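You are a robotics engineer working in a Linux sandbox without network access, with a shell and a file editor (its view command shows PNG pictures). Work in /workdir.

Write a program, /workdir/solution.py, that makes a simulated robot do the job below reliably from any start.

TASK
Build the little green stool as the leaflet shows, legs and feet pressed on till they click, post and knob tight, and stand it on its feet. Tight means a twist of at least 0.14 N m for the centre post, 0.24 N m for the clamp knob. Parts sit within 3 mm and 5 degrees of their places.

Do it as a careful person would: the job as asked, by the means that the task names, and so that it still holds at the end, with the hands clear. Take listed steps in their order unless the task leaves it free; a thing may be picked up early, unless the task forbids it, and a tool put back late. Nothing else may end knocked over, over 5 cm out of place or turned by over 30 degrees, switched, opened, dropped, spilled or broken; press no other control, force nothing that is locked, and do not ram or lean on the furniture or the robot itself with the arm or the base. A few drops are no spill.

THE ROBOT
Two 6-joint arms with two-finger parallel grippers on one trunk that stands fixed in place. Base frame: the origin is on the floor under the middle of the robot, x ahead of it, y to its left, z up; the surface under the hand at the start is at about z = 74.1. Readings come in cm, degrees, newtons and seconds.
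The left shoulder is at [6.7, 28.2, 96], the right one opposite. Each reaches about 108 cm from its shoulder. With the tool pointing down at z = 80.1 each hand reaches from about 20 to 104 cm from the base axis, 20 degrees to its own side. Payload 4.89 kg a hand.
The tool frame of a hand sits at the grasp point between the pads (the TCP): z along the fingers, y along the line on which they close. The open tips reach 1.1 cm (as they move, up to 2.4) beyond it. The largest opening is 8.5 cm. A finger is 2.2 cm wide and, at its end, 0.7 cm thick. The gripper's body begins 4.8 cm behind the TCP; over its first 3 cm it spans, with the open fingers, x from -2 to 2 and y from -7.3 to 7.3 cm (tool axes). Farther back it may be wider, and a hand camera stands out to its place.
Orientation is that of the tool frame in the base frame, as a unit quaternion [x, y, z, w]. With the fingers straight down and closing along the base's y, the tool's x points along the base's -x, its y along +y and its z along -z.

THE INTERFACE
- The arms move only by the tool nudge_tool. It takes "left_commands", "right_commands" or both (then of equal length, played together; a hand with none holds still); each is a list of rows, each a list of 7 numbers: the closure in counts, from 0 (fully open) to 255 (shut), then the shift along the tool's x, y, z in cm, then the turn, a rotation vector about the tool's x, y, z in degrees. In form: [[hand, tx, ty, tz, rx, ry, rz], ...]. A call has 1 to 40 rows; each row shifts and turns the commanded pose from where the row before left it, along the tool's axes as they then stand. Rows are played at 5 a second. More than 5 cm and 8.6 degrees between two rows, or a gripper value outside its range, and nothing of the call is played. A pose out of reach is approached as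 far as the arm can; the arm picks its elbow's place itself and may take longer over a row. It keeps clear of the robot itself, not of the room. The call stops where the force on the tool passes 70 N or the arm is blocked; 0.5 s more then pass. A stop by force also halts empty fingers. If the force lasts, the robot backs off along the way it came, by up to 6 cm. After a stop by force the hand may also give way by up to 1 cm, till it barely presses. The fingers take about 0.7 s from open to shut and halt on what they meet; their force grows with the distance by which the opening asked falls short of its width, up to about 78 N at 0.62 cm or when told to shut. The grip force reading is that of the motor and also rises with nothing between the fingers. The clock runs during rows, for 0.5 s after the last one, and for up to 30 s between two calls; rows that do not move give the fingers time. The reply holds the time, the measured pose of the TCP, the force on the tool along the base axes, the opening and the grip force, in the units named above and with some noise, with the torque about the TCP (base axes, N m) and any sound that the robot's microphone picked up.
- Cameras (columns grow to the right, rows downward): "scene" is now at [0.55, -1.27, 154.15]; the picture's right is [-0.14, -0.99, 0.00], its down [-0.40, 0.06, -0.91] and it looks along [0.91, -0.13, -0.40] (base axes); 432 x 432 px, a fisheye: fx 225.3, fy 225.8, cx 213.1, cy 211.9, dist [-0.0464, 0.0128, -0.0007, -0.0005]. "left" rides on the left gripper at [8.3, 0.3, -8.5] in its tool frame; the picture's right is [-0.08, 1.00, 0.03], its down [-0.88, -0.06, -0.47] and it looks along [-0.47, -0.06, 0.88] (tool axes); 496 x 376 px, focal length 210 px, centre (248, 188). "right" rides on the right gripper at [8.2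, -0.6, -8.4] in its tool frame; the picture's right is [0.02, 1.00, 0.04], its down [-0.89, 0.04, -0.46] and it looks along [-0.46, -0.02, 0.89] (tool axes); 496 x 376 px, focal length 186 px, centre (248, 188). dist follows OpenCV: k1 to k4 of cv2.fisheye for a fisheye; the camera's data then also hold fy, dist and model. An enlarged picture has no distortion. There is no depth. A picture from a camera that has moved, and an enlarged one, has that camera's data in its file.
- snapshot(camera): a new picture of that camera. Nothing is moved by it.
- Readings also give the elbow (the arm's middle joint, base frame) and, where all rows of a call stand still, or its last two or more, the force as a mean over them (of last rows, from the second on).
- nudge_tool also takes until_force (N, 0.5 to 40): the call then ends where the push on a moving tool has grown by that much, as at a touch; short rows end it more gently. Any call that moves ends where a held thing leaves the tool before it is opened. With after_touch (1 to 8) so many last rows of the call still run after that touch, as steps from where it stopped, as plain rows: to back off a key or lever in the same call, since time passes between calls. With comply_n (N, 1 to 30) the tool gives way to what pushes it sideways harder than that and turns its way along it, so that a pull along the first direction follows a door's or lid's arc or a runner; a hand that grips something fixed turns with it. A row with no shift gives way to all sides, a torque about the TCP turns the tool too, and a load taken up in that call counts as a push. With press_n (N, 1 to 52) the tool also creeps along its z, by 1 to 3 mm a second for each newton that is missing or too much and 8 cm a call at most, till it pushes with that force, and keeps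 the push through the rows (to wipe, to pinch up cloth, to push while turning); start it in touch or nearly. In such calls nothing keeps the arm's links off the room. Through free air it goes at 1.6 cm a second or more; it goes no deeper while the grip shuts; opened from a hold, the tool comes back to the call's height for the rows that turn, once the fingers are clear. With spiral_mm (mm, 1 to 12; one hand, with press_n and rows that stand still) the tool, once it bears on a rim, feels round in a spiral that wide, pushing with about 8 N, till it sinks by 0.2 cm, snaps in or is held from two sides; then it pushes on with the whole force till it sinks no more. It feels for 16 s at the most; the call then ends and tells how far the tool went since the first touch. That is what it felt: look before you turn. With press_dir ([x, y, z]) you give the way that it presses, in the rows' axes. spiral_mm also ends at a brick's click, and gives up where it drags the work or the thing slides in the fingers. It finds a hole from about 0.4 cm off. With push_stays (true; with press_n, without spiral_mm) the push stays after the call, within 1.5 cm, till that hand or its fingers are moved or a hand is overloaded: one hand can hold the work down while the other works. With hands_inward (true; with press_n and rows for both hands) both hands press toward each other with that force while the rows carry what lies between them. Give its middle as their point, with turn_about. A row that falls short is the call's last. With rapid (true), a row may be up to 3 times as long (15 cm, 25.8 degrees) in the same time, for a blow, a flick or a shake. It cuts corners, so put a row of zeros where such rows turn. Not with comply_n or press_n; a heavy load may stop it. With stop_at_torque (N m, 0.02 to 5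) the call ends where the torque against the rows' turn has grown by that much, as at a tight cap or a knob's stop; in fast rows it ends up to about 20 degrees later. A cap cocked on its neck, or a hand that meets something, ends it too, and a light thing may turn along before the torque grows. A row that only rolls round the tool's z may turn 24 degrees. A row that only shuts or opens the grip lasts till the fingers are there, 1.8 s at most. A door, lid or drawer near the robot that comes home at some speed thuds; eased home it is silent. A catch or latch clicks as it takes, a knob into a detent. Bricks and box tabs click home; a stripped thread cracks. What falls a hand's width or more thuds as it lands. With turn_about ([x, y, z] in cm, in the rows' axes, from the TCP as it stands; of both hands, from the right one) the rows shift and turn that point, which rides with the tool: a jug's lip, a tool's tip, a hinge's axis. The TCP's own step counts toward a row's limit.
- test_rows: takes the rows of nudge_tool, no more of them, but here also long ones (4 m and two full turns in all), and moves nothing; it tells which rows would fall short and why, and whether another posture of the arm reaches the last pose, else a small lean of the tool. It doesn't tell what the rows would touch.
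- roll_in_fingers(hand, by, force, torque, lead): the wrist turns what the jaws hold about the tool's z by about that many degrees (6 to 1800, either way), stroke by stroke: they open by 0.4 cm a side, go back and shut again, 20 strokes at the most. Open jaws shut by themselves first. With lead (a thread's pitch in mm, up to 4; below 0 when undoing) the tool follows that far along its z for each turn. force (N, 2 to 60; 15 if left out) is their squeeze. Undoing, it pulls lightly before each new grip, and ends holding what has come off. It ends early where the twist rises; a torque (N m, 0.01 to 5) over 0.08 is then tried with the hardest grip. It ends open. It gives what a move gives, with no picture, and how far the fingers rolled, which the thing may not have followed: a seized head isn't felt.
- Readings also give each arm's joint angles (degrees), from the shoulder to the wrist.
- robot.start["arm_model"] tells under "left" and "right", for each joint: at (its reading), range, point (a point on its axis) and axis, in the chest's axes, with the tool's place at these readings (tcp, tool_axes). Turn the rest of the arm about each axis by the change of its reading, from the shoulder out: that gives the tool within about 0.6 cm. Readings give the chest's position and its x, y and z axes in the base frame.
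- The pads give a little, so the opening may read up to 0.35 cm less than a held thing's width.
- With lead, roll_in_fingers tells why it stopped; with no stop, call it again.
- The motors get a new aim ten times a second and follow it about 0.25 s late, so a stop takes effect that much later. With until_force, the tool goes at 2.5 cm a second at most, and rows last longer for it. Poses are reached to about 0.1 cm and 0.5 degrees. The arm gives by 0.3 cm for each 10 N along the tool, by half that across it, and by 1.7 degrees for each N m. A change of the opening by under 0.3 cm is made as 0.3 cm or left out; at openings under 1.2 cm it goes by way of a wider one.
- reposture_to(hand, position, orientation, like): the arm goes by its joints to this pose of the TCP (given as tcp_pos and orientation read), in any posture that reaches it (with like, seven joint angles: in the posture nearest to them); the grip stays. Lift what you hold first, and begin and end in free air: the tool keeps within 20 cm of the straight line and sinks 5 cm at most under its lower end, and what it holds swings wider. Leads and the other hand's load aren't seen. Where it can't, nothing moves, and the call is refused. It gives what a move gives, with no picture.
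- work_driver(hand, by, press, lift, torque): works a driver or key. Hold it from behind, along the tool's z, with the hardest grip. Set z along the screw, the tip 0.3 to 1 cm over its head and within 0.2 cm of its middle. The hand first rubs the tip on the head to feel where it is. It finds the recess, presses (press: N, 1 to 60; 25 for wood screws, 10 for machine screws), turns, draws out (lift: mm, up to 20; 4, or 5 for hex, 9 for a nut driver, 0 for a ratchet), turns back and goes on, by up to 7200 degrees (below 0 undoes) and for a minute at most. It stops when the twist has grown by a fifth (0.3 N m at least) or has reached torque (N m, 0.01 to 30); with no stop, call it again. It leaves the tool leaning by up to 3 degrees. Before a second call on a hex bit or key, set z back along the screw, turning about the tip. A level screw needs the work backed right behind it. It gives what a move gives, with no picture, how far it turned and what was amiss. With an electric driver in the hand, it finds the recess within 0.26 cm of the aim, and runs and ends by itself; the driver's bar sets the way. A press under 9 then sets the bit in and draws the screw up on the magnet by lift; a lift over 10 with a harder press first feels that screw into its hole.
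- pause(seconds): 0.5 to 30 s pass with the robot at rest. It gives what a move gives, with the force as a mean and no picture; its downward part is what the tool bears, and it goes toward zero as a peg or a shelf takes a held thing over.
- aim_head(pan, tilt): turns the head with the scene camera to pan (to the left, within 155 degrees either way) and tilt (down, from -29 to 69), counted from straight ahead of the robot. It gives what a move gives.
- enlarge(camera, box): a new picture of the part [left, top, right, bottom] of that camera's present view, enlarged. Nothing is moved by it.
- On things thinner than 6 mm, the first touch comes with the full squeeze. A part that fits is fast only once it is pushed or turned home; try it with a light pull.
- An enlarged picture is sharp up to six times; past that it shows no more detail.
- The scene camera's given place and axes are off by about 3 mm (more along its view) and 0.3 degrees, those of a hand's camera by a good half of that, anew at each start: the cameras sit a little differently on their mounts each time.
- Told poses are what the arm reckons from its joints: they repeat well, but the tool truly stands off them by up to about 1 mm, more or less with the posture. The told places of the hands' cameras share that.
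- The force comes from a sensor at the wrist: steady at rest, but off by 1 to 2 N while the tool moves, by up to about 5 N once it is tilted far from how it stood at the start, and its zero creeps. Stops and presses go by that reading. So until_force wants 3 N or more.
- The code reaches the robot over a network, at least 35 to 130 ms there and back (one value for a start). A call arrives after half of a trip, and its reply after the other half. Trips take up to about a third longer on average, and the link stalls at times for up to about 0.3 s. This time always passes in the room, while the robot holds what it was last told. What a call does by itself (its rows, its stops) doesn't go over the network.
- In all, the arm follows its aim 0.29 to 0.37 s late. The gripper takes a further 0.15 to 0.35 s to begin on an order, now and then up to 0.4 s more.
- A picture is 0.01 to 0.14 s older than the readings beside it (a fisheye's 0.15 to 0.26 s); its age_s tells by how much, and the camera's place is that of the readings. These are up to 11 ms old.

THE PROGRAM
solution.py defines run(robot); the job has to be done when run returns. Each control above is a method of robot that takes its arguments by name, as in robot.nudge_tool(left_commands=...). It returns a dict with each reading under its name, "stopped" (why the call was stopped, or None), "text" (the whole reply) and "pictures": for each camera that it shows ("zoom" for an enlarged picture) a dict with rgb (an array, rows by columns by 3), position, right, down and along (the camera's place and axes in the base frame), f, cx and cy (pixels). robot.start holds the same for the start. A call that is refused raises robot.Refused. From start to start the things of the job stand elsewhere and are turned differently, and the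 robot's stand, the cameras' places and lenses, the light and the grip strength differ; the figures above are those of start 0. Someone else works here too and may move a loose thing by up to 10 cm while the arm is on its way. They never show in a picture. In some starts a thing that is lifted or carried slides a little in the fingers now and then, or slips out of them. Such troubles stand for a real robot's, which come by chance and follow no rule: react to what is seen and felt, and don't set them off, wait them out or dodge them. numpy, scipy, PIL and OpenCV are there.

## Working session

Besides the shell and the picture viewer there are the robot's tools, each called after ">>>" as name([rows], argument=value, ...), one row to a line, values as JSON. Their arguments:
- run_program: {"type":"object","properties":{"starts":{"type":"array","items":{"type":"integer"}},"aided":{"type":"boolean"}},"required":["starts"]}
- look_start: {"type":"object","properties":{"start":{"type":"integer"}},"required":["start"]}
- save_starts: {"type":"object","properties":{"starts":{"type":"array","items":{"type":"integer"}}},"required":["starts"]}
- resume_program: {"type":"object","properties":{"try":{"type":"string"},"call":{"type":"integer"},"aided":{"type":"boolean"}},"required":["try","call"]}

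Start 0 reads:
t: 0.0
left_tcp_pos: [67.85, 31.93, 106.4]
left_orientation: [-0.001, 1.0, 0.0, 0.0]
left_contact_force: [0.0, 0.0, 0.0]
left_moment: [0.0, 0.0, 0.0]
left_opening: 8.53
left_gripper_force: 0.0
left_joint angles: [-3.0, 17.1, 0.0, 81.8, 98.9, 90.0, -3.0]
left_elbow: [18.51, 42.0, 136.59]
right_tcp_pos: [56.37, -31.32, 101.49]
right_orientation: [0.0, 1.0, -0.001, -0.001]
right_contact_force: [0.0, 0.0, 0.0]
right_moment: [0.0, 0.0, 0.0]
right_opening: 8.53
right_gripper_force: 0.1
right_joint angles: [-3.1, 3.6, 0.0, 105.3, 108.9, 90.1, -3.1]
right_elbow: [8.7, -41.39, 138.39]
chest position: [-0.02, 0.0, 96.0]
chest axes: [[1.0, 0.0005, 0.0], [-0.0005, 1.0, 0.0], [0.0, 0.0, 1.0]]
head pan, tilt: [-7.9, 23.8]
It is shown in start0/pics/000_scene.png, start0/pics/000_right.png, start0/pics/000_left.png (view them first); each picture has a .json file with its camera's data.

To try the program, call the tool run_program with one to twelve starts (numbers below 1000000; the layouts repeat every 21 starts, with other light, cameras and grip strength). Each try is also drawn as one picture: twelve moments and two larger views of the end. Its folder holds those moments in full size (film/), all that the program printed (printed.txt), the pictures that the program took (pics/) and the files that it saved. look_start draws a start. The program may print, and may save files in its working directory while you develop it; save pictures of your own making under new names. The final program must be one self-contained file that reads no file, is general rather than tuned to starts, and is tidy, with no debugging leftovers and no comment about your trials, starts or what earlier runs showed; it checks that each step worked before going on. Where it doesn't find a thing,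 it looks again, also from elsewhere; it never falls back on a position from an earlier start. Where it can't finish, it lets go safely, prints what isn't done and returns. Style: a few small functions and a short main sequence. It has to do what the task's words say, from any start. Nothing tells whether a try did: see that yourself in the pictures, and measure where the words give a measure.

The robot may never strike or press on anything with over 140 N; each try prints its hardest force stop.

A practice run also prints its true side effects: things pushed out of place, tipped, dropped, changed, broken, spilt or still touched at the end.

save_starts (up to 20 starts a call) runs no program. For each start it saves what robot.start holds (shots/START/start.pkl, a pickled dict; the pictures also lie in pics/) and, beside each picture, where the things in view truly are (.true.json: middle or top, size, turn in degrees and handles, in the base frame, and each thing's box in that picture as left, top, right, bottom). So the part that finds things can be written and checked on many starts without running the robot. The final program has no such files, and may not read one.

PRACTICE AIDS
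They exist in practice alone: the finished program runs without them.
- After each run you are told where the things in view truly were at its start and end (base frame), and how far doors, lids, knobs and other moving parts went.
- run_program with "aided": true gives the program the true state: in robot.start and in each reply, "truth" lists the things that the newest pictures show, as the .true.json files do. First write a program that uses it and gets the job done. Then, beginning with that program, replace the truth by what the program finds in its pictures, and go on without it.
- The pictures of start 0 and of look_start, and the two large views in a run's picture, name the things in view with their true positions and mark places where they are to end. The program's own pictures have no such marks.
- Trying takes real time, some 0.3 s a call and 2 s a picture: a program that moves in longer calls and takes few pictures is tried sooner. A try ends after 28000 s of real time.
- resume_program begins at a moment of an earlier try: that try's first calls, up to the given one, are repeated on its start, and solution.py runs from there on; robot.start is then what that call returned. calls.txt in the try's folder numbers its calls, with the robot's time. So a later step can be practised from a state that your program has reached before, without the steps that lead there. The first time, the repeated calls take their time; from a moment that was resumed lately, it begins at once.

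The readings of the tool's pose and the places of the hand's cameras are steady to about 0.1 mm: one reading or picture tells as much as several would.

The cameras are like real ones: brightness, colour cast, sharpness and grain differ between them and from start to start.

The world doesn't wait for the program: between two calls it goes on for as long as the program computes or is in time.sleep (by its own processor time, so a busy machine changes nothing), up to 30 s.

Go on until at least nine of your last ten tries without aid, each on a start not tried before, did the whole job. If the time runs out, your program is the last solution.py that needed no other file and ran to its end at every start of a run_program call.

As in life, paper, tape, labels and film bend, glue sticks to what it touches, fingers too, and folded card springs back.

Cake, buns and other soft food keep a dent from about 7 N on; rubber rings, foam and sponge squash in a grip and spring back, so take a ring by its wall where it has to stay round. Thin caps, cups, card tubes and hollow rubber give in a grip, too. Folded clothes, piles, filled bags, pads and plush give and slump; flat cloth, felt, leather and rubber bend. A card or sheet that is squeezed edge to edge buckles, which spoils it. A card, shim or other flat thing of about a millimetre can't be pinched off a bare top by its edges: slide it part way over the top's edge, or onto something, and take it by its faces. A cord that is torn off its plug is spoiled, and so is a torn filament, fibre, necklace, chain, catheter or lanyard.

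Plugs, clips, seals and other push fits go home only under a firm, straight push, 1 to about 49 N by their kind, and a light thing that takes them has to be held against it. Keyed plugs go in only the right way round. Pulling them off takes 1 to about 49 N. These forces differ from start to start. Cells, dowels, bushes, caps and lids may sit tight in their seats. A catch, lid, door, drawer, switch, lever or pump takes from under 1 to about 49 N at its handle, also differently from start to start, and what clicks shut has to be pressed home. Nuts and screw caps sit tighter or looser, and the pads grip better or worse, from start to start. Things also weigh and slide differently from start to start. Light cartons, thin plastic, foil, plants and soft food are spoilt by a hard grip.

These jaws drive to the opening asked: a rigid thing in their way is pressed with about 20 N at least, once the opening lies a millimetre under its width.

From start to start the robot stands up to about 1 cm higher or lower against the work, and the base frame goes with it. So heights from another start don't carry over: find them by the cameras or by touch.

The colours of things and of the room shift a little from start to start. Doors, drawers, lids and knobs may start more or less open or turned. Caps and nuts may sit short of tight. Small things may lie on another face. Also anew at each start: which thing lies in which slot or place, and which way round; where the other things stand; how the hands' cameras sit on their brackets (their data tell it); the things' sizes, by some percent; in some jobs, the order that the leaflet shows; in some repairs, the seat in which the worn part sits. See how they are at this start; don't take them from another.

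```bash
cd /workdir; ls -laR . | head -50; cat start0/pics/*.json; nproc; free -g; python3 -V; pip list 2>/dev/null
```

```text
.:
total 16
drwxr-xr-x  4 agent agent 4096 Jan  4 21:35 .
drwxr-xr-x 22 root  root  4096 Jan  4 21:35 ..
drwxr-xr-x  2 agent agent 4096 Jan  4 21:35 pics
drwxr-xr-x  3 agent agent 4096 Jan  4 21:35 start0

./pics:
total 8
drwxr-xr-x 2 agent agent 4096 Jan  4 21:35 .
drwxr-xr-x 4 agent agent 4096 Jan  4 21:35 ..

./start0:
total 12
drwxr-xr-x 3 agent agent 4096 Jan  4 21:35 .
drwxr-xr-x 4 agent agent 4096 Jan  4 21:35 ..
drwxr-xr-x 2 agent agent 4096 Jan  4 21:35 pics

./start0/pics:
total 824
drwxr-xr-x 2 agent agent   4096 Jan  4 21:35 .
drwxr-xr-x 3 agent agent   4096 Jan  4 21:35 ..
-rw-r--r-- 1 agent agent    197 Jan  1  1970 000_left.json
-rw-r--r-- 1 agent agent 243532 Jan  1  1970 000_left.png
-rw-r--r-- 1 agent agent    198 Jan  1  1970 000_right.json
-rw-r--r-- 1 agent agent 301212 Jan  1  1970 000_right.png
-rw-r--r-- 1 agent agent    273 Jan  1  1970 000_scene.json
-rw-r--r-- 1 agent agent 271426 Jan  1  1970 000_scene.png
{"position": [59.68, 32.22, 114.77], "right": [0.077, 0.9967, -0.0262], "down": [0.8807, -0.0557, 0.4703], "along": [0.4673, -0.0593, -0.8821], "f": 210.3, "cx": 248.0, "cy": 188.0, "age_s": 0.049}{"position": [48.13, -31.97, 109.93], "right": [-0.0234, 0.9989, -0.0397], "down": [0.8874, 0.039, 0.4593], "along": [0.4603, -0.0245, -0.8874], "f": 186.3, "cx": 248.0, "cy": 188.0, "age_s": 0.049}{"position": [0.55, -1.27, 154.15], "right": [-0.1373, -0.9905, 0.0], "down": [-0.4005, 0.0555, -0.9146], "along": [0.906, -0.1256, -0.4043], "f": 225.3, "cx": 213.1, "cy": 211.9, "fy": 225.8, "dist": [-0.0464, 0.0128, -0.0007, -0.0005], "model": "fisheye", "age_s": 0.211}2
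               total        used        free      shared  buff/cache   available
Mem:               3           0           3           0           0           3
Swap:              0           0           0
Python 3.13.15
```

View /workdir/start0/pics/000_scene.png

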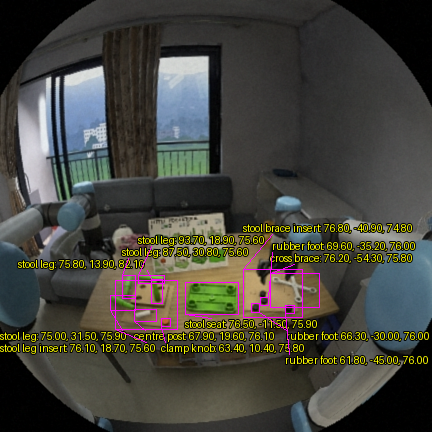

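View /workdir/start0/pics/000_right.png

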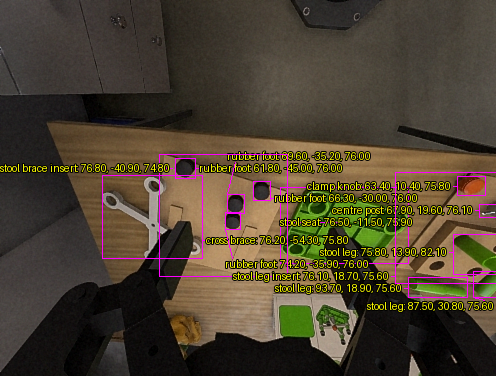

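View /workdir/start0/pics/000_left.png

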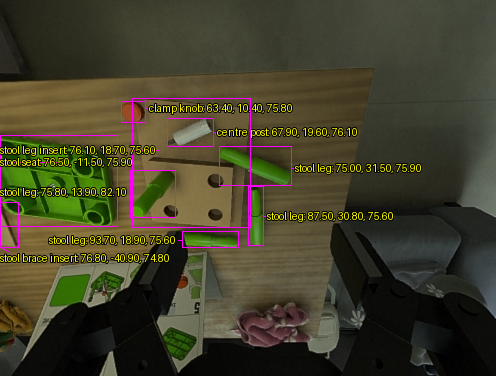

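>>> save_starts(starts=[0,1,2,3,4,5,6,7,8,9,10,11,12,13,14,15,16,17,18,19])

```text
shots/0: start.pkl, pics/000_scene.true.json, pics/000_right.true.json, pics/000_left.true.json
shots/1: start.pkl, pics/000_scene.true.json, pics/000_right.true.json, pics/000_left.true.json
shots/2: start.pkl, pics/000_scene.true.json, pics/000_right.true.json, pics/000_left.true.json
shots/3: start.pkl, pics/000_scene.true.json, pics/000_right.true.json, pics/000_left.true.json
shots/4: start.pkl, pics/000_scene.true.json, pics/000_right.true.json, pics/000_left.true.json
shots/5: start.pkl, pics/000_scene.true.json, pics/000_right.true.json, pics/000_left.true.json
shots/6: start.pkl, pics/000_scene.true.json, pics/000_right.true.json, pics/000_left.true.json
shots/7: start.pkl, pics/000_scene.true.json, pics/000_right.true.json, pics/000_left.true.json
shots/8: start.pkl, pics/000_scene.true.json, pics/000_right.true.json, pics/000_left.true.json
shots/9: start.pkl, pics/000_scene.true.json, pics/000_right.true.json, pics/000_left.true.json
shots/10: start.pkl, pics/000_scene.true.json, pics/000_right.true.json, pics/000_left.true.json
shots/11: start.pkl, pics/000_scene.true.json, pics/000_right.true.json, pics/000_left.true.json
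shots/12: start.pkl, pics/000_scene.true.json, pics/000_right.true.json, pics/000_left.true.json
shots/13: start.pkl, pics/000_scene.true.json, pics/000_right.true.json, pics/000_left.true.json
shots/14: start.pkl, pics/000_scene.true.json, pics/000_right.true.json, pics/000_left.true.json
shots/15: start.pkl, pics/000_scene.true.json, pics/000_right.true.json, pics/000_left.true.json
shots/16: start.pkl, pics/000_scene.true.json, pics/000_right.true.json, pics/000_left.true.json
shots/17: start.pkl, pics/000_scene.true.json, pics/000_right.true.json, pics/000_left.true.json
shots/18: start.pkl, pics/000_scene.true.json, pics/000_right.true.json, pics/000_left.true.json
shots/19: start.pkl, pics/000_scene.true.json, pics/000_right.true.json, pics/000_left.true.json
```

>>> look_start(start=1)

```text
t: 0.0
left_tcp_pos: [52.21, 20.52, 108.3]
left_orientation: [0.0, 1.0, 0.0, 0.0]
left_contact_force: [0.0, 0.0, 0.0]
left_moment: [0.0, 0.0, 0.0]
left_opening: 8.51
left_gripper_force: 0.0
left_joint angles: [9.7, 0.5, 0.0, 98.3, 98.8, 90.0, 9.7]
left_elbow: [6.29, 41.21, 138.49]
right_tcp_pos: [60.48, -27.33, 103.33]
right_orientation: [0.0, 1.0, 0.0, 0.0]
right_contact_force: [0.0, 0.0, 0.0]
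right_moment: [0.0, 0.0, 0.0]
right_opening: 8.51
right_gripper_force: 0.0
right_joint angles: [1.4, 9.5, 0.0, 95.8, 105.3, 90.0, 1.4]
right_elbow: [13.0, -41.09, 137.91]
chest position: [0.0, -0.0, 96.0]
chest axes: [[1.0, 0.0, 0.0], [0.0, 1.0, 0.0], [0.0, 0.0, 1.0]]
head pan, tilt: [7.6, 50.8]
pictures: runs/002_start1/pics/000_scene.png, runs/002_start1/pics/000_right.png, runs/002_start1/pics/000_left.png
```

```bash
cd /workdir; ls -R shots/0; cat shots/0/pics/000_scene.true.json; echo; python3 -c "
import pickle
d=pickle.load(open('shots/0/start.pkl','rb'))
for k,v in d.items():
    if k=='pictures':
        for c,p in v.items(): print(c,{a:(b if a!='rgb' else b.shape) for a,b in p.items()})
    else: print(k,repr(v))
"; python3 -c "import cv2,scipy,numpy,PIL;print(cv2.__version__,scipy.__version__,numpy.__version__,PIL.__version__)"; python3 -c "import matplotlib"; python3 -c "import torch"; python3 -c "import sklearn"; which gcc g++
```

```text
shots/0:
pics
start.pkl

shots/0/pics:
000_left.json
000_left.png
000_left.true.json
000_right.json
000_right.png
000_right.true.json
000_scene.json
000_scene.png
000_scene.true.json
{"time_s": 0.0, "things": [{"name": "stool seat", "centre": [76.5, -11.5, 75.9], "size": [23.2, 18.1, 3.7], "yaw": -103.0, "tilt": 0, "foot_top_z": [74.1, 77.7], "box": [185, 282, 238, 314]}, {"name": "cross brace", "centre": [76.2, -54.3, 75.8], "size": [21.1, 16.1, 1.2], "yaw": -158.0, "tilt": 5, "foot_top_z": [74.0, 77.6], "box": [270, 273, 319, 307]}, {"name": "centre post", "centre": [67.9, 19.6, 76.1], "size": [2.6, 2.6, 9.0], "yaw": 19.0, "tilt": 90, "foot_top_z": [74.7, 77.6], "box": [134, 309, 156, 321]}, {"name": "stool leg", "centre": [75.0, 31.5, 75.9], "size": [3.1, 3.1, 14.5], "yaw": -14.0, "tilt": 87, "foot_top_z": [73.8, 78.1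], "box": [110, 295, 135, 310]}, {"name": "stool leg", "centre": [75.8, 13.9, 82.1], "size": [3.1, 3.1, 14.5], "yaw": -60.0, "tilt": 0, "foot_top_z": [74.8, 89.3], "box": [151, 279, 162, 303]}, {"name": "stool leg", "centre": [87.5, 30.8, 75.6], "size": [3.1, 3.1, 14.5], "yaw": 179.0, "tilt": 90, "foot_top_z": [74.1, 77.2], "box": [122, 275, 135, 298]}, {"name": "stool leg", "centre": [93.7, 18.9, 75.6], "size": [3.1, 3.1, 14.5], "yaw": 81.0, "tilt": 90, "foot_top_z": [74.1, 77.2], "box": [138, 275, 164, 283]}, {"name": "clamp knob", "centre": [63.4, 10.4, 75.8], "size": [3.5, 3.5, 1.8], "yaw": -104.0, "tilt": 0, "foot_top_z": [74.8, 76.7], "box": [161, 318, 170, 326]}, {"name": "rubber foot", "centre": [66.3, -30.0, 76.0], "size": [3.4, 3.4, 2.2], "yaw": -119.0, "tilt": 0, "foot_top_z": [74.9, 77.1], "box": [251, 303, 259, 312]}, {"name": "rubber foot", "centre": [61.8, -45.0, 76.0], "size": [3.4, 3.4, 2.2], "yaw": 179.0, "tilt": 0, "foot_top_z": [74.9, 77.1], "box": [285, 305, 294, 313]}, {"name": "rubber foot", "centre": [69.6, -35.2, 76.0], "size": [3.4, 3.4, 2.2], "yaw": -117.0, "tilt": 0, "foot_top_z": [74.9, 77.1], "box": [260, 297, 268, 305]}, {"name": "rubber foot", "centre": [74.2, -35.9, 76.0], "size": [3.4, 3.4, 2.2], "yaw": 69.0, "tilt": 0, "foot_top_z": [74.9, 77.1]}, {"name": "stool brace insert", "centre": [76.8, -40.9, 74.8], "size": [25.9, 28.3, 1.4], "yaw": -106.0, "tilt": 0, "foot_top_z": [74.1, 75.5], "box": [243, 269, 302, 317]}, {"name": "stool leg insert", "centre": [76.1, 18.7, 75.6], "size": [21.2, 27.0, 3.1], "yaw": -99.0, "tilt": 0, "foot_top_z": [74.1, 77.2], "box": [115, 280, 177, 329]}]}
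stopped None
text 't: 0.0\nleft_tcp_pos: [67.85, 31.93, 106.4]\nleft_orientation: [-0.001, 1.0, 0.0, 0.0]\nleft_contact_force: [0.0, 0.0, 0.0]\nleft_moment: [0.0, 0.0, 0.0]\nleft_opening: 8.53\nleft_gripper_force: 0.0\nleft_joint angles: [-3.0, 17.1, 0.0, 81.8, 98.9, 90.0, -3.0]\nleft_elbow: [18.51, 42.0, 136.59]\nright_tcp_pos: [56.37, -31.32, 101.49]\nright_orientation: [0.0, 1.0, -0.001, -0.001]\nright_contact_force: [0.0, 0.0, 0.0]\nright_moment: [0.0, 0.0, 0.0]\nright_opening: 8.53\nright_gripper_force: 0.1\nright_joint angles: [-3.1, 3.6, 0.0, 105.3, 108.9, 90.1, -3.1]\nright_elbow: [8.7, -41.39, 138.39]\nchest position: [-0.02, 0.0, 96.0]\nchest axes: [[1.0, 0.0005, 0.0], [-0.0005, 1.0, 0.0], [0.0, 0.0, 1.0]]\nhead pan, tilt: [-7.9, 23.8]'
t 0.0
left_tcp_pos [67.85, 31.93, 106.4]
left_orientation [-0.001, 1.0, 0.0, 0.0]
left_contact_force [0.0, 0.0, 0.0]
left_moment [0.0, 0.0, 0.0]
left_opening 8.53
left_gripper_force 0.0
left_joint angles [-3.0, 17.1, 0.0, 81.8, 98.9, 90.0, -3.0]
left_elbow [18.51, 42.0, 136.59]
right_tcp_pos [56.37, -31.32, 101.49]
right_orientation [0.0, 1.0, -0.001, -0.001]
right_contact_force [0.0, 0.0, 0.0]
right_moment [0.0, 0.0, 0.0]
right_opening 8.53
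right_gripper_force 0.1
right_joint angles [-3.1, 3.6, 0.0, 105.3, 108.9, 90.1, -3.1]
right_elbow [8.7, -41.39, 138.39]
chest position [-0.02, 0.0, 96.0]
chest axes [[1.0, 0.0005, 0.0], [-0.0005, 1.0, 0.0], [0.0, 0.0, 1.0]]
head pan, tilt [-7.9, 23.8]
scene {'position': array([  0.55,  -1.27, 154.15]), 'right': array([-0.1373, -0.9905,  0.    ]), 'down': array([-0.4005,  0.0555, -0.9146]), 'along': array([ 0.906 , -0.1256, -0.4043]), 'f': 225.3, 'cx': 213.1, 'cy': 211.9, 'fy': 225.8, 'dist': array([-0.0464,  0.0128, -0.0007, -0.0005]), 'model': 'fisheye', 'age_s': 0.211, 'rgb': (432, 432, 3)}
right {'position': array([ 48.13, -31.97, 109.93]), 'right': array([-0.0234,  0.9989, -0.0397]), 'down': array([0.8874, 0.039 , 0.4593]), 'along': array([ 0.4603, -0.0245, -0.8874]), 'f': 186.3, 'cx': 248.0, 'cy': 188.0, 'age_s': 0.049, 'rgb': (376, 496, 3)}
left {'position': array([ 59.68,  32.22, 114.77]), 'right': array([ 0.077 ,  0.9967, -0.0262]), 'down': array([ 0.8807, -0.0557,  0.4703]), 'along': array([ 0.4673, -0.0593, -0.8821]), 'f': 210.3, 'cx': 248.0, 'cy': 188.0, 'age_s': 0.049, 'rgb': (376, 496, 3)}
arm_model {'left': {'at': [-3.04, 17.08, 0.0, 81.79, 98.91, 90.03, -3.01], 'range': [[-170.0, 170.0], [-95.0, 112.0], [0.0, 0.0], [2.0, 164.0], [-66.0, 273.0], [-170.0, 170.0], [-175.0, 175.0]], 'point': [[6.0, 42.0, 0.0], [6.73, 28.22, 0.0], [6.73, 28.22, 0.0], [18.5, 41.96, 40.63], [57.18, 44.02, 34.58], [57.85, 31.34, 34.58], [67.85, 31.87, 24.59]], 'axis': [[0.0, 0.0, -1.0], [-0.0531, 0.9986, 0.0], [0.0, 0.0, 0.0], [-0.0531, 0.9986, 0.0], [0.0531, -0.9986, 0.0], [0.9986, 0.0531, 0.0007], [-0.0006, -0.0005, 1.0]], 'slides': [False, False, False, False, False, False, False], 'tcp': [67.85, 31.88, 10.38], 'tool_axes': [[-1.0, -0.0006, -0.0006], [-0.0006, 1.0, 0.0005], [0.0006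, 0.0005, -1.0]]}, 'right': {'at': [-3.12, 3.57, 0.0, 105.35, 108.86, 90.05, -3.11], 'range': [[-170.0, 170.0], [-95.0, 112.0], [0.0, 0.0], [2.0, 164.0], [-66.0, 273.0], [-170.0, 170.0], [-175.0, 175.0]], 'point': [[6.0, -42.0, 0.0], [6.75, -28.22, 0.0], [6.75, -28.22, 0.0], [8.68, -41.45, 42.42], [45.71, -43.46, 29.71], [46.4, -30.78, 29.71], [56.37, -31.33, 19.7]], 'axis': [[0.0, 0.0, 1.0], [0.0544, 0.9985, 0.0], [0.0, 0.0, 0.0], [0.0544, 0.9985, 0.0], [-0.0544, -0.9985, 0.0], [-0.9985, 0.0544, 0.0011], [-0.0012, -0.0009, -1.0]], 'slides': [False, False, False, False, False, False, False], 'tcp': [56.36, -31.34, 5.49], 'tool_axes': [[-1.0, 0.0, 0.0012], [0.0, 1.0, -0.0009], [-0.0012, -0.0009, -1.0]]}}
4.12.0 1.16.1 2.3.5 12.3.0Traceback (most recent call last):
  File "<string>", line 1, in <module>
    import matplotlib
ModuleNotFoundError: No module named 'matplotlib'
Traceback (most recent call last):
  File "<string>", line 1, in <module>
    import torch
ModuleNotFoundError: No module named 'torch'
Traceback (most recent call last):
  File "<string>", line 1, in <module>
    import sklearn
ModuleNotFoundError: No module named 'sklearn'
which: no gcc in (/usr/local/sbin:/usr/local/bin:/usr/sbin:/usr/bin:/sbin:/bin)
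which: no g++ in (/usr/local/sbin:/usr/local/bin:/usr/sbin:/usr/bin:/sbin:/bin)
```

View /workdir/runs/002_start1/pics/000_scene.png

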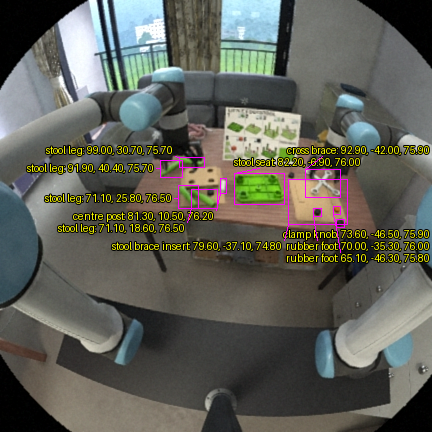

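```bash
cd /workdir; cat > summ.py <<'E'
import json,pickle,glob,sys
for s in range(21):
    try: d=pickle.load(open(f'shots/{s}/start.pkl','rb'))
    except: continue
    th={}
    for f in glob.glob(f'shots/{s}/pics/*.true.json'):
        for t in json.load(open(f))['things']:
            th[(t['name'],tuple(t['centre']))]=t
    print('START',s,d['head pan, tilt'],d['left_tcp_pos'],d['right_tcp_pos'],[ (c,p['f']) for c,p in d['pictures'].items()])
    for k in sorted(th):
        t=th[k]; print('   ',t['name'],t['centre'],t['size'],t['yaw'],t['tilt'],t['foot_top_z'])
E
python3 summ.py > summ.txt; head -130 summ.txt
cat > solution.py <<'E'
import numpy as np
def run(robot):
    robot.aim_head(pan=0,tilt=42)
    robot.snapshot(camera='scene')
    for box in ([180,130,280,230],[100,160,200,260],[180,170,280,270],[250,170,350,270]):
        r=robot.enlarge(camera='scene',box=box)
        print({k:(v if k!='rgb' else v.shape) for k,v in r['pictures']['zoom'].items()})
        print(r['text'])
    r=robot.enlarge(camera='left',box=[0,110,140,250])
    print({k:(v if k!='rgb' else v.shape) for k,v in r['pictures']['zoom'].items()})
    r=robot.enlarge(camera='left',box=[110,80,300,260])
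    r=robot.enlarge(camera='right',box=[90,140,290,280])
    print(r.keys())
    print(dir(robot))
E
```

```text
START 0 [-7.9, 23.8] [67.85, 31.93, 106.4] [56.37, -31.32, 101.49] [('scene', 225.3), ('right', 186.3), ('left', 210.3)]
    centre post [67.9, 19.6, 76.1] [2.6, 2.6, 9.0] 19.0 90 [74.7, 77.6]
    clamp knob [63.4, 10.4, 75.8] [3.5, 3.5, 1.8] -104.0 0 [74.8, 76.7]
    cross brace [76.2, -54.3, 75.8] [21.1, 16.1, 1.2] -158.0 5 [74.0, 77.6]
    rubber foot [61.8, -45.0, 76.0] [3.4, 3.4, 2.2] 179.0 0 [74.9, 77.1]
    rubber foot [66.3, -30.0, 76.0] [3.4, 3.4, 2.2] -119.0 0 [74.9, 77.1]
    rubber foot [69.6, -35.2, 76.0] [3.4, 3.4, 2.2] -117.0 0 [74.9, 77.1]
    rubber foot [74.2, -35.9, 76.0] [3.4, 3.4, 2.2] 69.0 0 [74.9, 77.1]
    stool brace insert [76.8, -40.9, 74.8] [25.9, 28.3, 1.4] -106.0 0 [74.1, 75.5]
    stool leg [75.0, 31.5, 75.9] [3.1, 3.1, 14.5] -14.0 87 [73.8, 78.1]
    stool leg [75.8, 13.9, 82.1] [3.1, 3.1, 14.5] -60.0 0 [74.8, 89.3]
    stool leg [87.5, 30.8, 75.6] [3.1, 3.1, 14.5] 179.0 90 [74.1, 77.2]
    stool leg [93.7, 18.9, 75.6] [3.1, 3.1, 14.5] 81.0 90 [74.1, 77.2]
    stool leg insert [76.1, 18.7, 75.6] [21.2, 27.0, 3.1] -99.0 0 [74.1, 77.2]
    stool seat [76.5, -11.5, 75.9] [23.2, 18.1, 3.7] -103.0 0 [74.1, 77.7]
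START 1 [7.6, 50.8] [52.21, 20.52, 108.3] [60.48, -27.33, 103.33] [('scene', 224.4), ('right', 208.5), ('left', 192.8)]
    centre post [81.3, 10.5, 76.2] [2.6, 2.6, 8.9] -88.0 90 [74.8, 77.7]
    clamp knob [73.6, -46.5, 75.9] [3.4, 3.4, 1.8] -45.0 0 [74.9, 76.8]
    cross brace [92.9, -42.0, 75.9] [21.0, 16.0, 1.1] 1.0 6 [74.1, 77.6]
    rubber foot [65.1, -46.3, 75.8] [3.3, 3.3, 2.2] 46.0 20 [74.0, 77.7]
    rubber foot [70.0, -35.3, 76.0] [3.3, 3.3, 2.2] 121.0 0 [74.9, 77.1]
    rubber foot [75.5, 15.7, 76.1] [3.3, 3.3, 2.2] 19.0 0 [75.0, 77.2]
    rubber foot [95.7, -25.0, 75.3] [3.3, 3.3, 2.2] -21.0 0 [74.2, 76.4]
    stool brace insert [79.6, -37.1, 74.8] [26.5, 28.4, 1.3] -86.0 0 [74.2, 75.5]
    stool leg [71.1, 18.6, 76.5] [3.1, 3.1, 14.4] -34.0 90 [74.7, 78.3]
    stool leg [71.1, 25.8, 76.5] [3.1, 3.1, 14.4] -47.0 90 [74.9, 78.1]
    stool leg [91.9, 40.4, 75.7] [3.1, 3.1, 14.4] 58.0 90 [73.6, 77.8]
    stool leg [99.0, 30.7, 75.7] [3.1, 3.1, 14.4] -103.0 90 [74.2, 77.3]
    stool seat [82.2, -6.9, 76.0] [23.0, 18.0, 3.6] -79.0 0 [74.2, 77.8]
START 2 [-15.4, 28.2] [61.59, 27.64, 108.21] [65.81, -34.2, 102.27] [('scene', 217.2), ('right', 212.3), ('left', 192.1)]
    centre post [65.2, 11.1, 76.0] [2.6, 2.6, 8.9] 80.0 90 [74.7, 77.3]
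    clamp knob [75.1, 22.3, 76.3] [3.4, 3.4, 1.8] -128.0 0 [75.4, 77.3]
    cross brace [83.5, -41.7, 76.5] [21.0, 16.0, 1.1] -100.0 0 [76.0, 77.1]
    rubber foot [62.8, -45.9, 76.5] [3.4, 3.4, 2.2] -4.0 0 [75.4, 77.6]
    rubber foot [64.9, -30.4, 76.5] [3.4, 3.4, 2.2] -117.0 0 [75.4, 77.6]
    rubber foot [65.8, -50.8, 76.5] [3.4, 3.4, 2.2] 146.0 0 [75.4, 77.6]
    rubber foot [65.8, -35.9, 76.5] [3.4, 3.4, 2.2] -129.0 0 [75.4, 77.6]
    stool brace insert [76.2, -40.2, 75.3] [26.6, 28.6, 1.3] -94.0 0 [74.7, 76.0]
    stool leg [68.1, 30.8, 76.8] [3.1, 3.1, 14.4] 125.0 98 [74.0, 79.6]
    stool leg [77.7, 27.3, 77.0] [3.1, 3.1, 14.4] -177.0 90 [75.4, 78.5]
    stool leg [93.2, 36.3, 76.2] [3.1, 3.1, 14.4] -111.0 90 [74.4, 78.0]
    stool leg [99.5, 16.9, 76.2] [3.1, 3.1, 14.4] 14.0 90 [74.6, 77.8]
    stool leg insert [82.3, 20.0, 76.2] [21.1, 26.8, 3.1] -93.0 0 [74.7, 77.7]
    stool seat [84.1, -4.2, 76.5] [23.0, 18.0, 3.6] -1.0 0 [74.7, 78.3]
START 3 [-10.4, 47.2] [53.19, 17.69, 105.21] [53.92, -24.85, 105.04] [('scene', 216.1), ('right', 201.0), ('left', 189.6)]
    centre post [78.1, -2.7, 75.0] [2.6, 2.6, 8.9] -46.0 90 [73.1, 76.8]
    clamp knob [70.6, 21.6, 75.4] [3.4, 3.4, 1.8] -114.0 0 [74.5, 76.3]
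    cross brace [90.3, -47.7, 75.7] [20.9, 16.0, 1.1] 38.0 0 [75.1, 76.3]
    rubber foot [67.4, -46.1, 75.6] [3.3, 3.3, 2.2] 119.0 0 [74.5, 76.7]
    rubber foot [69.0, -35.4, 75.6] [3.3, 3.3, 2.2] -78.0 0 [74.5, 76.7]
    rubber foot [75.0, -31.8, 75.6] [3.3, 3.3, 2.2] 76.0 0 [74.5, 76.7]
    rubber foot [75.8, -39.1, 75.6] [3.3, 3.3, 2.2] -105.0 0 [74.5, 76.7]
    stool brace insert [81.7, -39.8, 74.4] [24.9, 28.0, 1.4] -107.0 0 [73.7, 75.1]
    stool leg [76.8, 18.1, 76.0] [3.1, 3.1, 14.3] 177.0 90 [74.2, 77.8]
    stool leg [84.5, 38.6, 75.2] [3.1, 3.1, 14.3] 94.0 90 [73.4, 77.1]
    stool leg [91.8, 13.0, 81.6] [3.1, 3.1, 14.3] 3.0 0 [74.5, 88.8]
    stool leg [106.2, 12.5, 75.2] [3.1, 3.1, 14.3] -154.0 90 [73.7, 76.8]
    stool leg insert [82.8, 17.1, 75.2] [21.0, 26.8, 3.1] -85.0 0 [73.7, 76.8]
    stool seat [87.1, -12.3, 75.5] [23.0, 18.0, 3.6] -43.0 0 [73.7, 77.3]
START 4 [2.4, 45.9] [59.31, 26.97, 100.91] [53.49, -16.82, 100.84] [('scene', 224.1), ('right', 203.9), ('left', 203.6)]
    centre post [64.9, 7.1, 74.4] [2.6, 2.6, 8.9] 68.0 90 [72.7, 76.0]
    clamp knob [74.9, -47.0, 74.8] [3.4, 3.4, 1.8] 22.0 0 [73.9, 75.7]
    cross brace [92.9, -39.7, 74.9] [20.9, 16.0, 1.1] 70.0 2 [73.8, 76.0]
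    rubber foot [69.0, 23.9, 74.9] [3.3, 3.3, 2.2] 127.0 0 [73.8, 76.0]
    rubber foot [72.2, -30.0, 75.0] [3.3, 3.3, 2.2] -76.0 0 [73.9, 76.1]
    rubber foot [72.7, -34.2, 75.0] [3.3, 3.3, 2.2] 11.0 0 [73.9, 76.1]
    rubber foot [75.5, -24.8, 75.0] [3.3, 3.3, 2.2] 55.0 0 [73.9, 76.1]
    stool brace insert [83.2, -35.5, 73.8] [26.6, 28.6, 1.4] -87.0 0 [73.1, 74.5]
    stool leg [64.7, 19.8, 75.3] [3.1, 3.1, 14.3] 73.0 90 [73.5, 77.2]
    stool leg [66.1, 37.8, 74.9] [3.1, 3.1, 14.3] 155.0 88 [72.5, 77.3]
    stool leg [93.8, 27.3, 74.6] [3.1, 3.1, 14.3] 1.0 90 [72.6, 76.6]
    stool leg [97.3, 20.9, 74.6] [3.1, 3.1, 14.3] 1.0 90 [72.8, 76.4]
    stool leg insert [77.9, 26.2, 74.6] [21.0, 26.8, 3.1] -84.0 0 [73.1, 76.1]
    stool seat [87.9, -1.7, 74.9] [23.0, 18.0, 3.6] 101.0 0 [73.1, 76.7]
START 5 [-0.6, 43.9] [56.22, 35.2, 101.17] [54.49, -24.56, 103.1] [('scene', 217.2), ('right', 208.2), ('left', 169.1)]
    centre post [72.8, 31.9, 75.8] [2.5, 2.5, 8.7] 16.0 90 [74.5, 77.0]
    clamp knob [71.0, -28.0, 75.5] [3.4, 3.4, 1.8] -139.0 0 [74.6, 76.3]
    cross brace [85.8, -33.6, 75.6] [20.6, 15.7, 1.1] 112.0 2 [74.5, 76.6]
    rubber foot [70.0, -20.6, 75.6] [3.3, 3.3, 2.2] -100.0 0 [74.6, 76.7]
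    rubber foot [71.5, -40.4, 75.6] [3.3, 3.3, 2.2] 17.0 0 [74.6, 76.7]
    rubber foot [73.0, 17.9, 75.6] [3.3, 3.3, 2.2] -169.0 0 [74.5, 76.7]
    rubber foot [73.1, -33.4, 75.6] [3.3, 3.3, 2.2] 121.0 0 [74.6, 76.7]
    stool brace insert [80.2, -30.1, 74.5] [26.2, 28.0, 1.4] -78.0 0 [73.7, 75.2]
    stool leg [67.9, 27.2, 76.0] [3.0, 3.0, 14.1] 96.0 90 [74.5, 77.5]
    stool leg [76.7, 51.9, 75.3] [3.0, 3.0, 14.1] 95.0 90 [73.1, 77.4]
    stool leg [93.6, 44.6, 75.3] [3.0, 3.0, 14.1] -134.0 90 [73.5, 77.0]
    stool leg [102.7, 32.9, 75.3] [3.0, 3.0, 14.1] 24.0 90 [73.2, 77.4]
    stool leg insert [78.9, 28.0, 75.3] [20.7, 26.3, 3.0] -78.0 0 [73.7, 76.8]
    stool seat [83.2, 1.4, 75.5] [22.6, 17.7, 3.6] 103.0 0 [73.7, 77.3]
START 6 [15.0, 23.4] [71.19, 37.4, 103.26] [53.46, -16.98, 104.33] [('scene', 214.7), ('right', 184.3), ('left', 203.8)]
    centre post [76.4, 21.8, 76.7] [2.6, 2.6, 9.0] -128.0 90 [75.1, 78.3]
    clamp knob [75.4, -46.7, 76.4] [3.5, 3.5, 1.8] 3.0 0 [75.5, 77.3]
    cross brace [94.7, -35.4, 76.6] [21.1, 16.1, 1.2] -141.0 0 [76.0, 77.2]
    rubber foot [67.8, -29.3, 75.7] [3.4, 3.4, 2.2] 73.0 0 [74.6, 76.9]
    rubber foot [70.7, -38.4, 76.2] [3.4, 3.4, 2.2] 4.0 16 [74.6, 77.8]
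    rubber foot [71.6, 15.2, 76.5] [3.4, 3.4, 2.2] 128.0 0 [75.4, 77.6]
    rubber foot [74.7, -31.2, 76.6] [3.4, 3.4, 2.2] 132.0 0 [75.5, 77.7]
    stool leg [73.4, 30.3, 77.0] [3.1, 3.1, 14.5] -86.0 90 [75.4, 78.5]
    stool leg [78.3, 8.4, 76.2] [3.1, 3.1, 14.5] -94.0 90 [74.3, 78.0]
    stool leg [102.0, 13.9, 76.4] [3.1, 3.1, 14.5] 94.0 95 [74.1, 78.7]
    stool leg [103.5, 19.5, 76.4] [3.1, 3.1, 14.5] -41.0 95 [73.9, 78.9]
    stool leg insert [84.7, 20.2, 76.2] [21.2, 27.0, 3.1] -96.0 0 [74.6, 77.7]
    stool seat [83.6, -10.6, 76.5] [23.1, 18.1, 3.7] -177.0 0 [74.6, 78.3]
START 7 [-11.7, 47.2] [54.48, 24.4, 98.23] [58.46, -28.5, 103.79] [('scene', 201.5), ('right', 193.1), ('left', 199.0)]
    centre post [64.2, 18.6, 76.0] [2.5, 2.5, 8.6] 22.0 90 [74.6, 77.4]
    clamp knob [74.6, -52.7, 75.7] [3.3, 3.3, 1.8] -67.0 0 [74.8, 76.6]
    cross brace [99.4, -50.8, 75.7] [20.3, 15.5, 1.1] -118.0 4 [74.6, 76.8]
    rubber foot [69.1, 7.3, 75.8] [3.2, 3.2, 2.1] -18.0 0 [74.7, 76.9]
    rubber foot [74.7, -46.5, 75.9] [3.2, 3.2, 2.1] 102.0 0 [74.8, 76.9]
    rubber foot [78.0, -40.8, 75.9] [3.2, 3.2, 2.1] -70.0 0 [74.8, 76.9]
    rubber foot [79.7, -33.2, 75.9] [3.2, 3.2, 2.1] 169.0 0 [74.8, 76.9]
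    stool leg [65.6, 10.1, 75.9] [3.0, 3.0, 13.9] -98.0 101 [72.6, 79.3]
    stool leg [87.3, 17.2, 81.7] [3.0, 3.0, 13.9] 8.0 0 [74.7, 88.6]
    stool leg [92.7, 2.7, 75.5] [3.0, 3.0, 13.9] 102.0 90 [73.5, 77.5]
    stool leg [93.5, 29.9, 75.5] [3.0, 3.0, 13.9] -88.0 90 [74.0, 77.0]
    stool leg insert [77.8, 18.4, 75.5] [20.4, 26.0, 3.0] -69.0 0 [74.0, 77.0]
    stool seat [89.9, -11.7, 75.8] [22.3, 17.4, 3.5] -147.0 0 [74.0, 77.5]
START 8 [-3.7, 59.4] [68.11, 36.81, 103.48] [54.67, -12.58, 106.11] [('scene', 203.6), ('right', 208.4), ('left', 180.5)]
    centre post [74.2, 33.3, 75.4] [2.5, 2.5, 8.6] 59.0 90 [74.2, 76.7]
    clamp knob [76.1, -21.0, 75.1] [3.3, 3.3, 1.8] -162.0 0 [74.2, 76.0]
    cross brace [94.7, -25.8, 75.4] [20.2, 15.4, 1.1] 107.0 0 [74.9, 76.0]
    rubber foot [75.8, 17.5, 75.2] [3.2, 3.2, 2.1] -66.0 0 [74.2, 76.3]
    rubber foot [81.1, -28.6, 75.3] [3.2, 3.2, 2.1] -168.0 0 [74.2, 76.4]
    rubber foot [82.6, -41.7, 75.3] [3.2, 3.2, 2.1] 56.0 0 [74.2, 76.4]
    stool leg [70.9, 39.5, 74.9] [3.0, 3.0, 13.9] -144.0 90 [73.4, 76.4]
    stool leg [85.7, 22.3, 81.1] [3.0, 3.0, 13.9] 115.0 0 [74.2, 88.0]
    stool leg [99.0, 31.3, 74.9] [3.0, 3.0, 13.9] -78.0 90 [73.4, 76.4]
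    stool leg [102.2, 40.7, 74.9] [3.0, 3.0, 13.9] -74.0 90 [73.4, 76.4]
    stool leg insert [83.9, 26.6, 74.9] [20.3, 25.9, 3.0] -73.0 0 [73.4, 76.4]
    stool seat [85.9, 3.4, 75.2] [22.2, 17.4, 3.5] 12.0 0 [73.4, 76.9]
```

>>> run_program(starts=[0], aided=true)

```text
start 0: the program ran to its end; ended at 2 s after 9 calls; force stops 0; side effects: none; picture: runs/003_start0/film.png
truly, at the start (base frame, cm): stool seat middle [76.5, -11.5, 75.9], turned -103.0 degrees; cross brace middle [76.2, -54.3, 75.8], turned -158.0 degrees; centre post middle [67.9, 19.6, 76.1], turned 19.0 degrees; stool leg middle [75.0, 31.5, 75.9], turned -14.0 degrees; stool leg middle [75.8, 13.9, 82.1], turned -60.0 degrees; stool leg middle [87.5, 30.8, 75.6], turned 179.0 degrees; stool leg middle [93.7, 18.9, 75.6], turned 81.0 degrees; clamp knob middle [63.4, 10.4, 75.8], turned -104.0 degrees; rubber foot middle [66.3, -30.0, 76.0], turned -119.0 degrees; rubber foot middle [61.8, -45.0, 76.0], turned 179.0 degrees; rubber foot middle [69.6, -35.2, 76.0], turned -117.0 degrees; rubber foot middle [74.2, -35.9, 76.0], turned 69.0 degrees; stool brace insert middle [76.8, -40.9, 74.8], turned -106.0 degrees; stool leg insert middle [76.1, 18.7, 75.6], turned -99.0 degrees
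truly, at the end (base frame, cm): stool seat middle [76.5, -11.5, 75.9], turned -103.0 degrees; cross brace middle [76.2, -54.3, 75.8], turned -158.0 degrees; centre post middle [67.9, 19.6, 76.1], turned 19.0 degrees; stool leg middle [75.0, 31.5, 75.9], turned -14.0 degrees; stool leg middle [75.8, 13.9, 82.1], turned -60.0 degrees; stool leg middle [87.5, 30.8, 75.6], turned 179.0 degrees; stool leg middle [93.7, 18.9, 75.6], turned 81.0 degrees; clamp knob middle [63.4, 10.4, 75.8], turned -104.0 degrees; rubber foot middle [66.3, -30.0, 76.0], turned -119.0 degrees; rubber foot middle [61.8, -45.0, 76.0], turned 179.0 degrees; rubber foot middle [69.6, -35.2, 76.0], turned -117.0 degrees; rubber foot middle [74.2, -35.9, 76.0], turned 69.0 degrees; stool brace insert middle [76.8, -40.9, 74.8], turned -106.0 degrees; stool leg insert middle [76.1, 18.7, 75.6], turned -99.0 degrees
{'position': array([-2.4000e-01, -1.0000e-02,  1.5135e+02]), 'right': array([-0.0011, -1.    ,  0.    ]), 'down': array([-6.684e-01,  7.000e-04, -7.438e-01]), 'along': array([ 0.7438, -0.0008, -0.6684]), 'f': 898.7, 'cx': 140.0, 'cy': 356.6, 'age_s': 0.211, 'rgb': (432, 432, 3)}
3.99 times; it has an f, cx and cy of its own
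{'position': array([-2.4000e-01, -1.0000e-02,  1.5135e+02]), 'right': array([-0.0011, -1.    ,  0.    ]), 'down': array([-6.684e-01,  7.000e-04, -7.438e-01]), 'along': array([ 0.7438, -0.0008, -0.6684]), 'f': 845.7, 'cx': 481.2, 'cy': 224.2, 'age_s': 0.234, 'rgb': (432, 432, 3)}
3.75 times; it has an f, cx and cy of its own
{'position': array([-2.4000e-01, -1.0000e-02,  1.5135e+02]), 'right': array([-0.0011, -1.    ,  0.    ]), 'down': array([-6.684e-01,  7.000e-04, -7.438e-01]), 'along': array([ 0.7438, -0.0008, -0.6684]), 'f': 923.0, 'cx': 140.2, 'cy': 179.4, 'age_s': 0.214, 'rgb': (432, 432, 3)}
4.10 times; it has an f, cx and cy of its own
{'position': array([-2.4000e-01, -1.0000e-02,  1.5135e+02]), 'right': array([-0.0011, -1.    ,  0.    ]), 'down': array([-6.684e-01,  7.000e-04, -7.438e-01]), 'along': array([ 0.7438, -0.0008, -0.6684]), 'f': 761.3, 'cx': -126.3, 'cy': 181.6, 'age_s': 0.203, 'rgb': (432, 432, 3)}
3.38 times; it has an f, cx and cy of its own
{'position': array([ 59.7 ,  32.18, 114.78]), 'right': array([ 0.077 ,  0.9967, -0.0262]), 'down': array([ 0.8807, -0.0556,  0.4703]), 'along': array([ 0.4673, -0.0593, -0.8821]), 'f': 564.9, 'cx': 666.1, 'cy': 209.5, 'age_s': 0.031, 'rgb': (376, 496, 3)}
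dict_keys(['stopped', 'text', '2.48 times; it has an f, cx and cy of its own', 'truth', 'pictures'])
['Refused', '__class__', '__copy__', '__deepcopy__', '__delattr__', '__dict__', '__dir__', '__doc__', '__eq__', '__firstlineno__', '__format__', '__ge__', '__getattr__', '__getattribute__', '__getstate__', '__gt__', '__hash__', '__init__', '__init_subclass__', '__le__', '__lt__', '__module__', '__ne__', '__new__', '__reduce__', '__reduce_ex__', '__repr__', '__setattr__', '__sizeof__', '__static_attributes__', '__str__', '__subclasshook__', '__weakref__', '_answer', '_n', 'start']
```

>>> save_starts(starts=[20])

```text
shots/20: start.pkl, pics/000_scene.true.json, pics/000_right.true.json, pics/000_left.true.json
```

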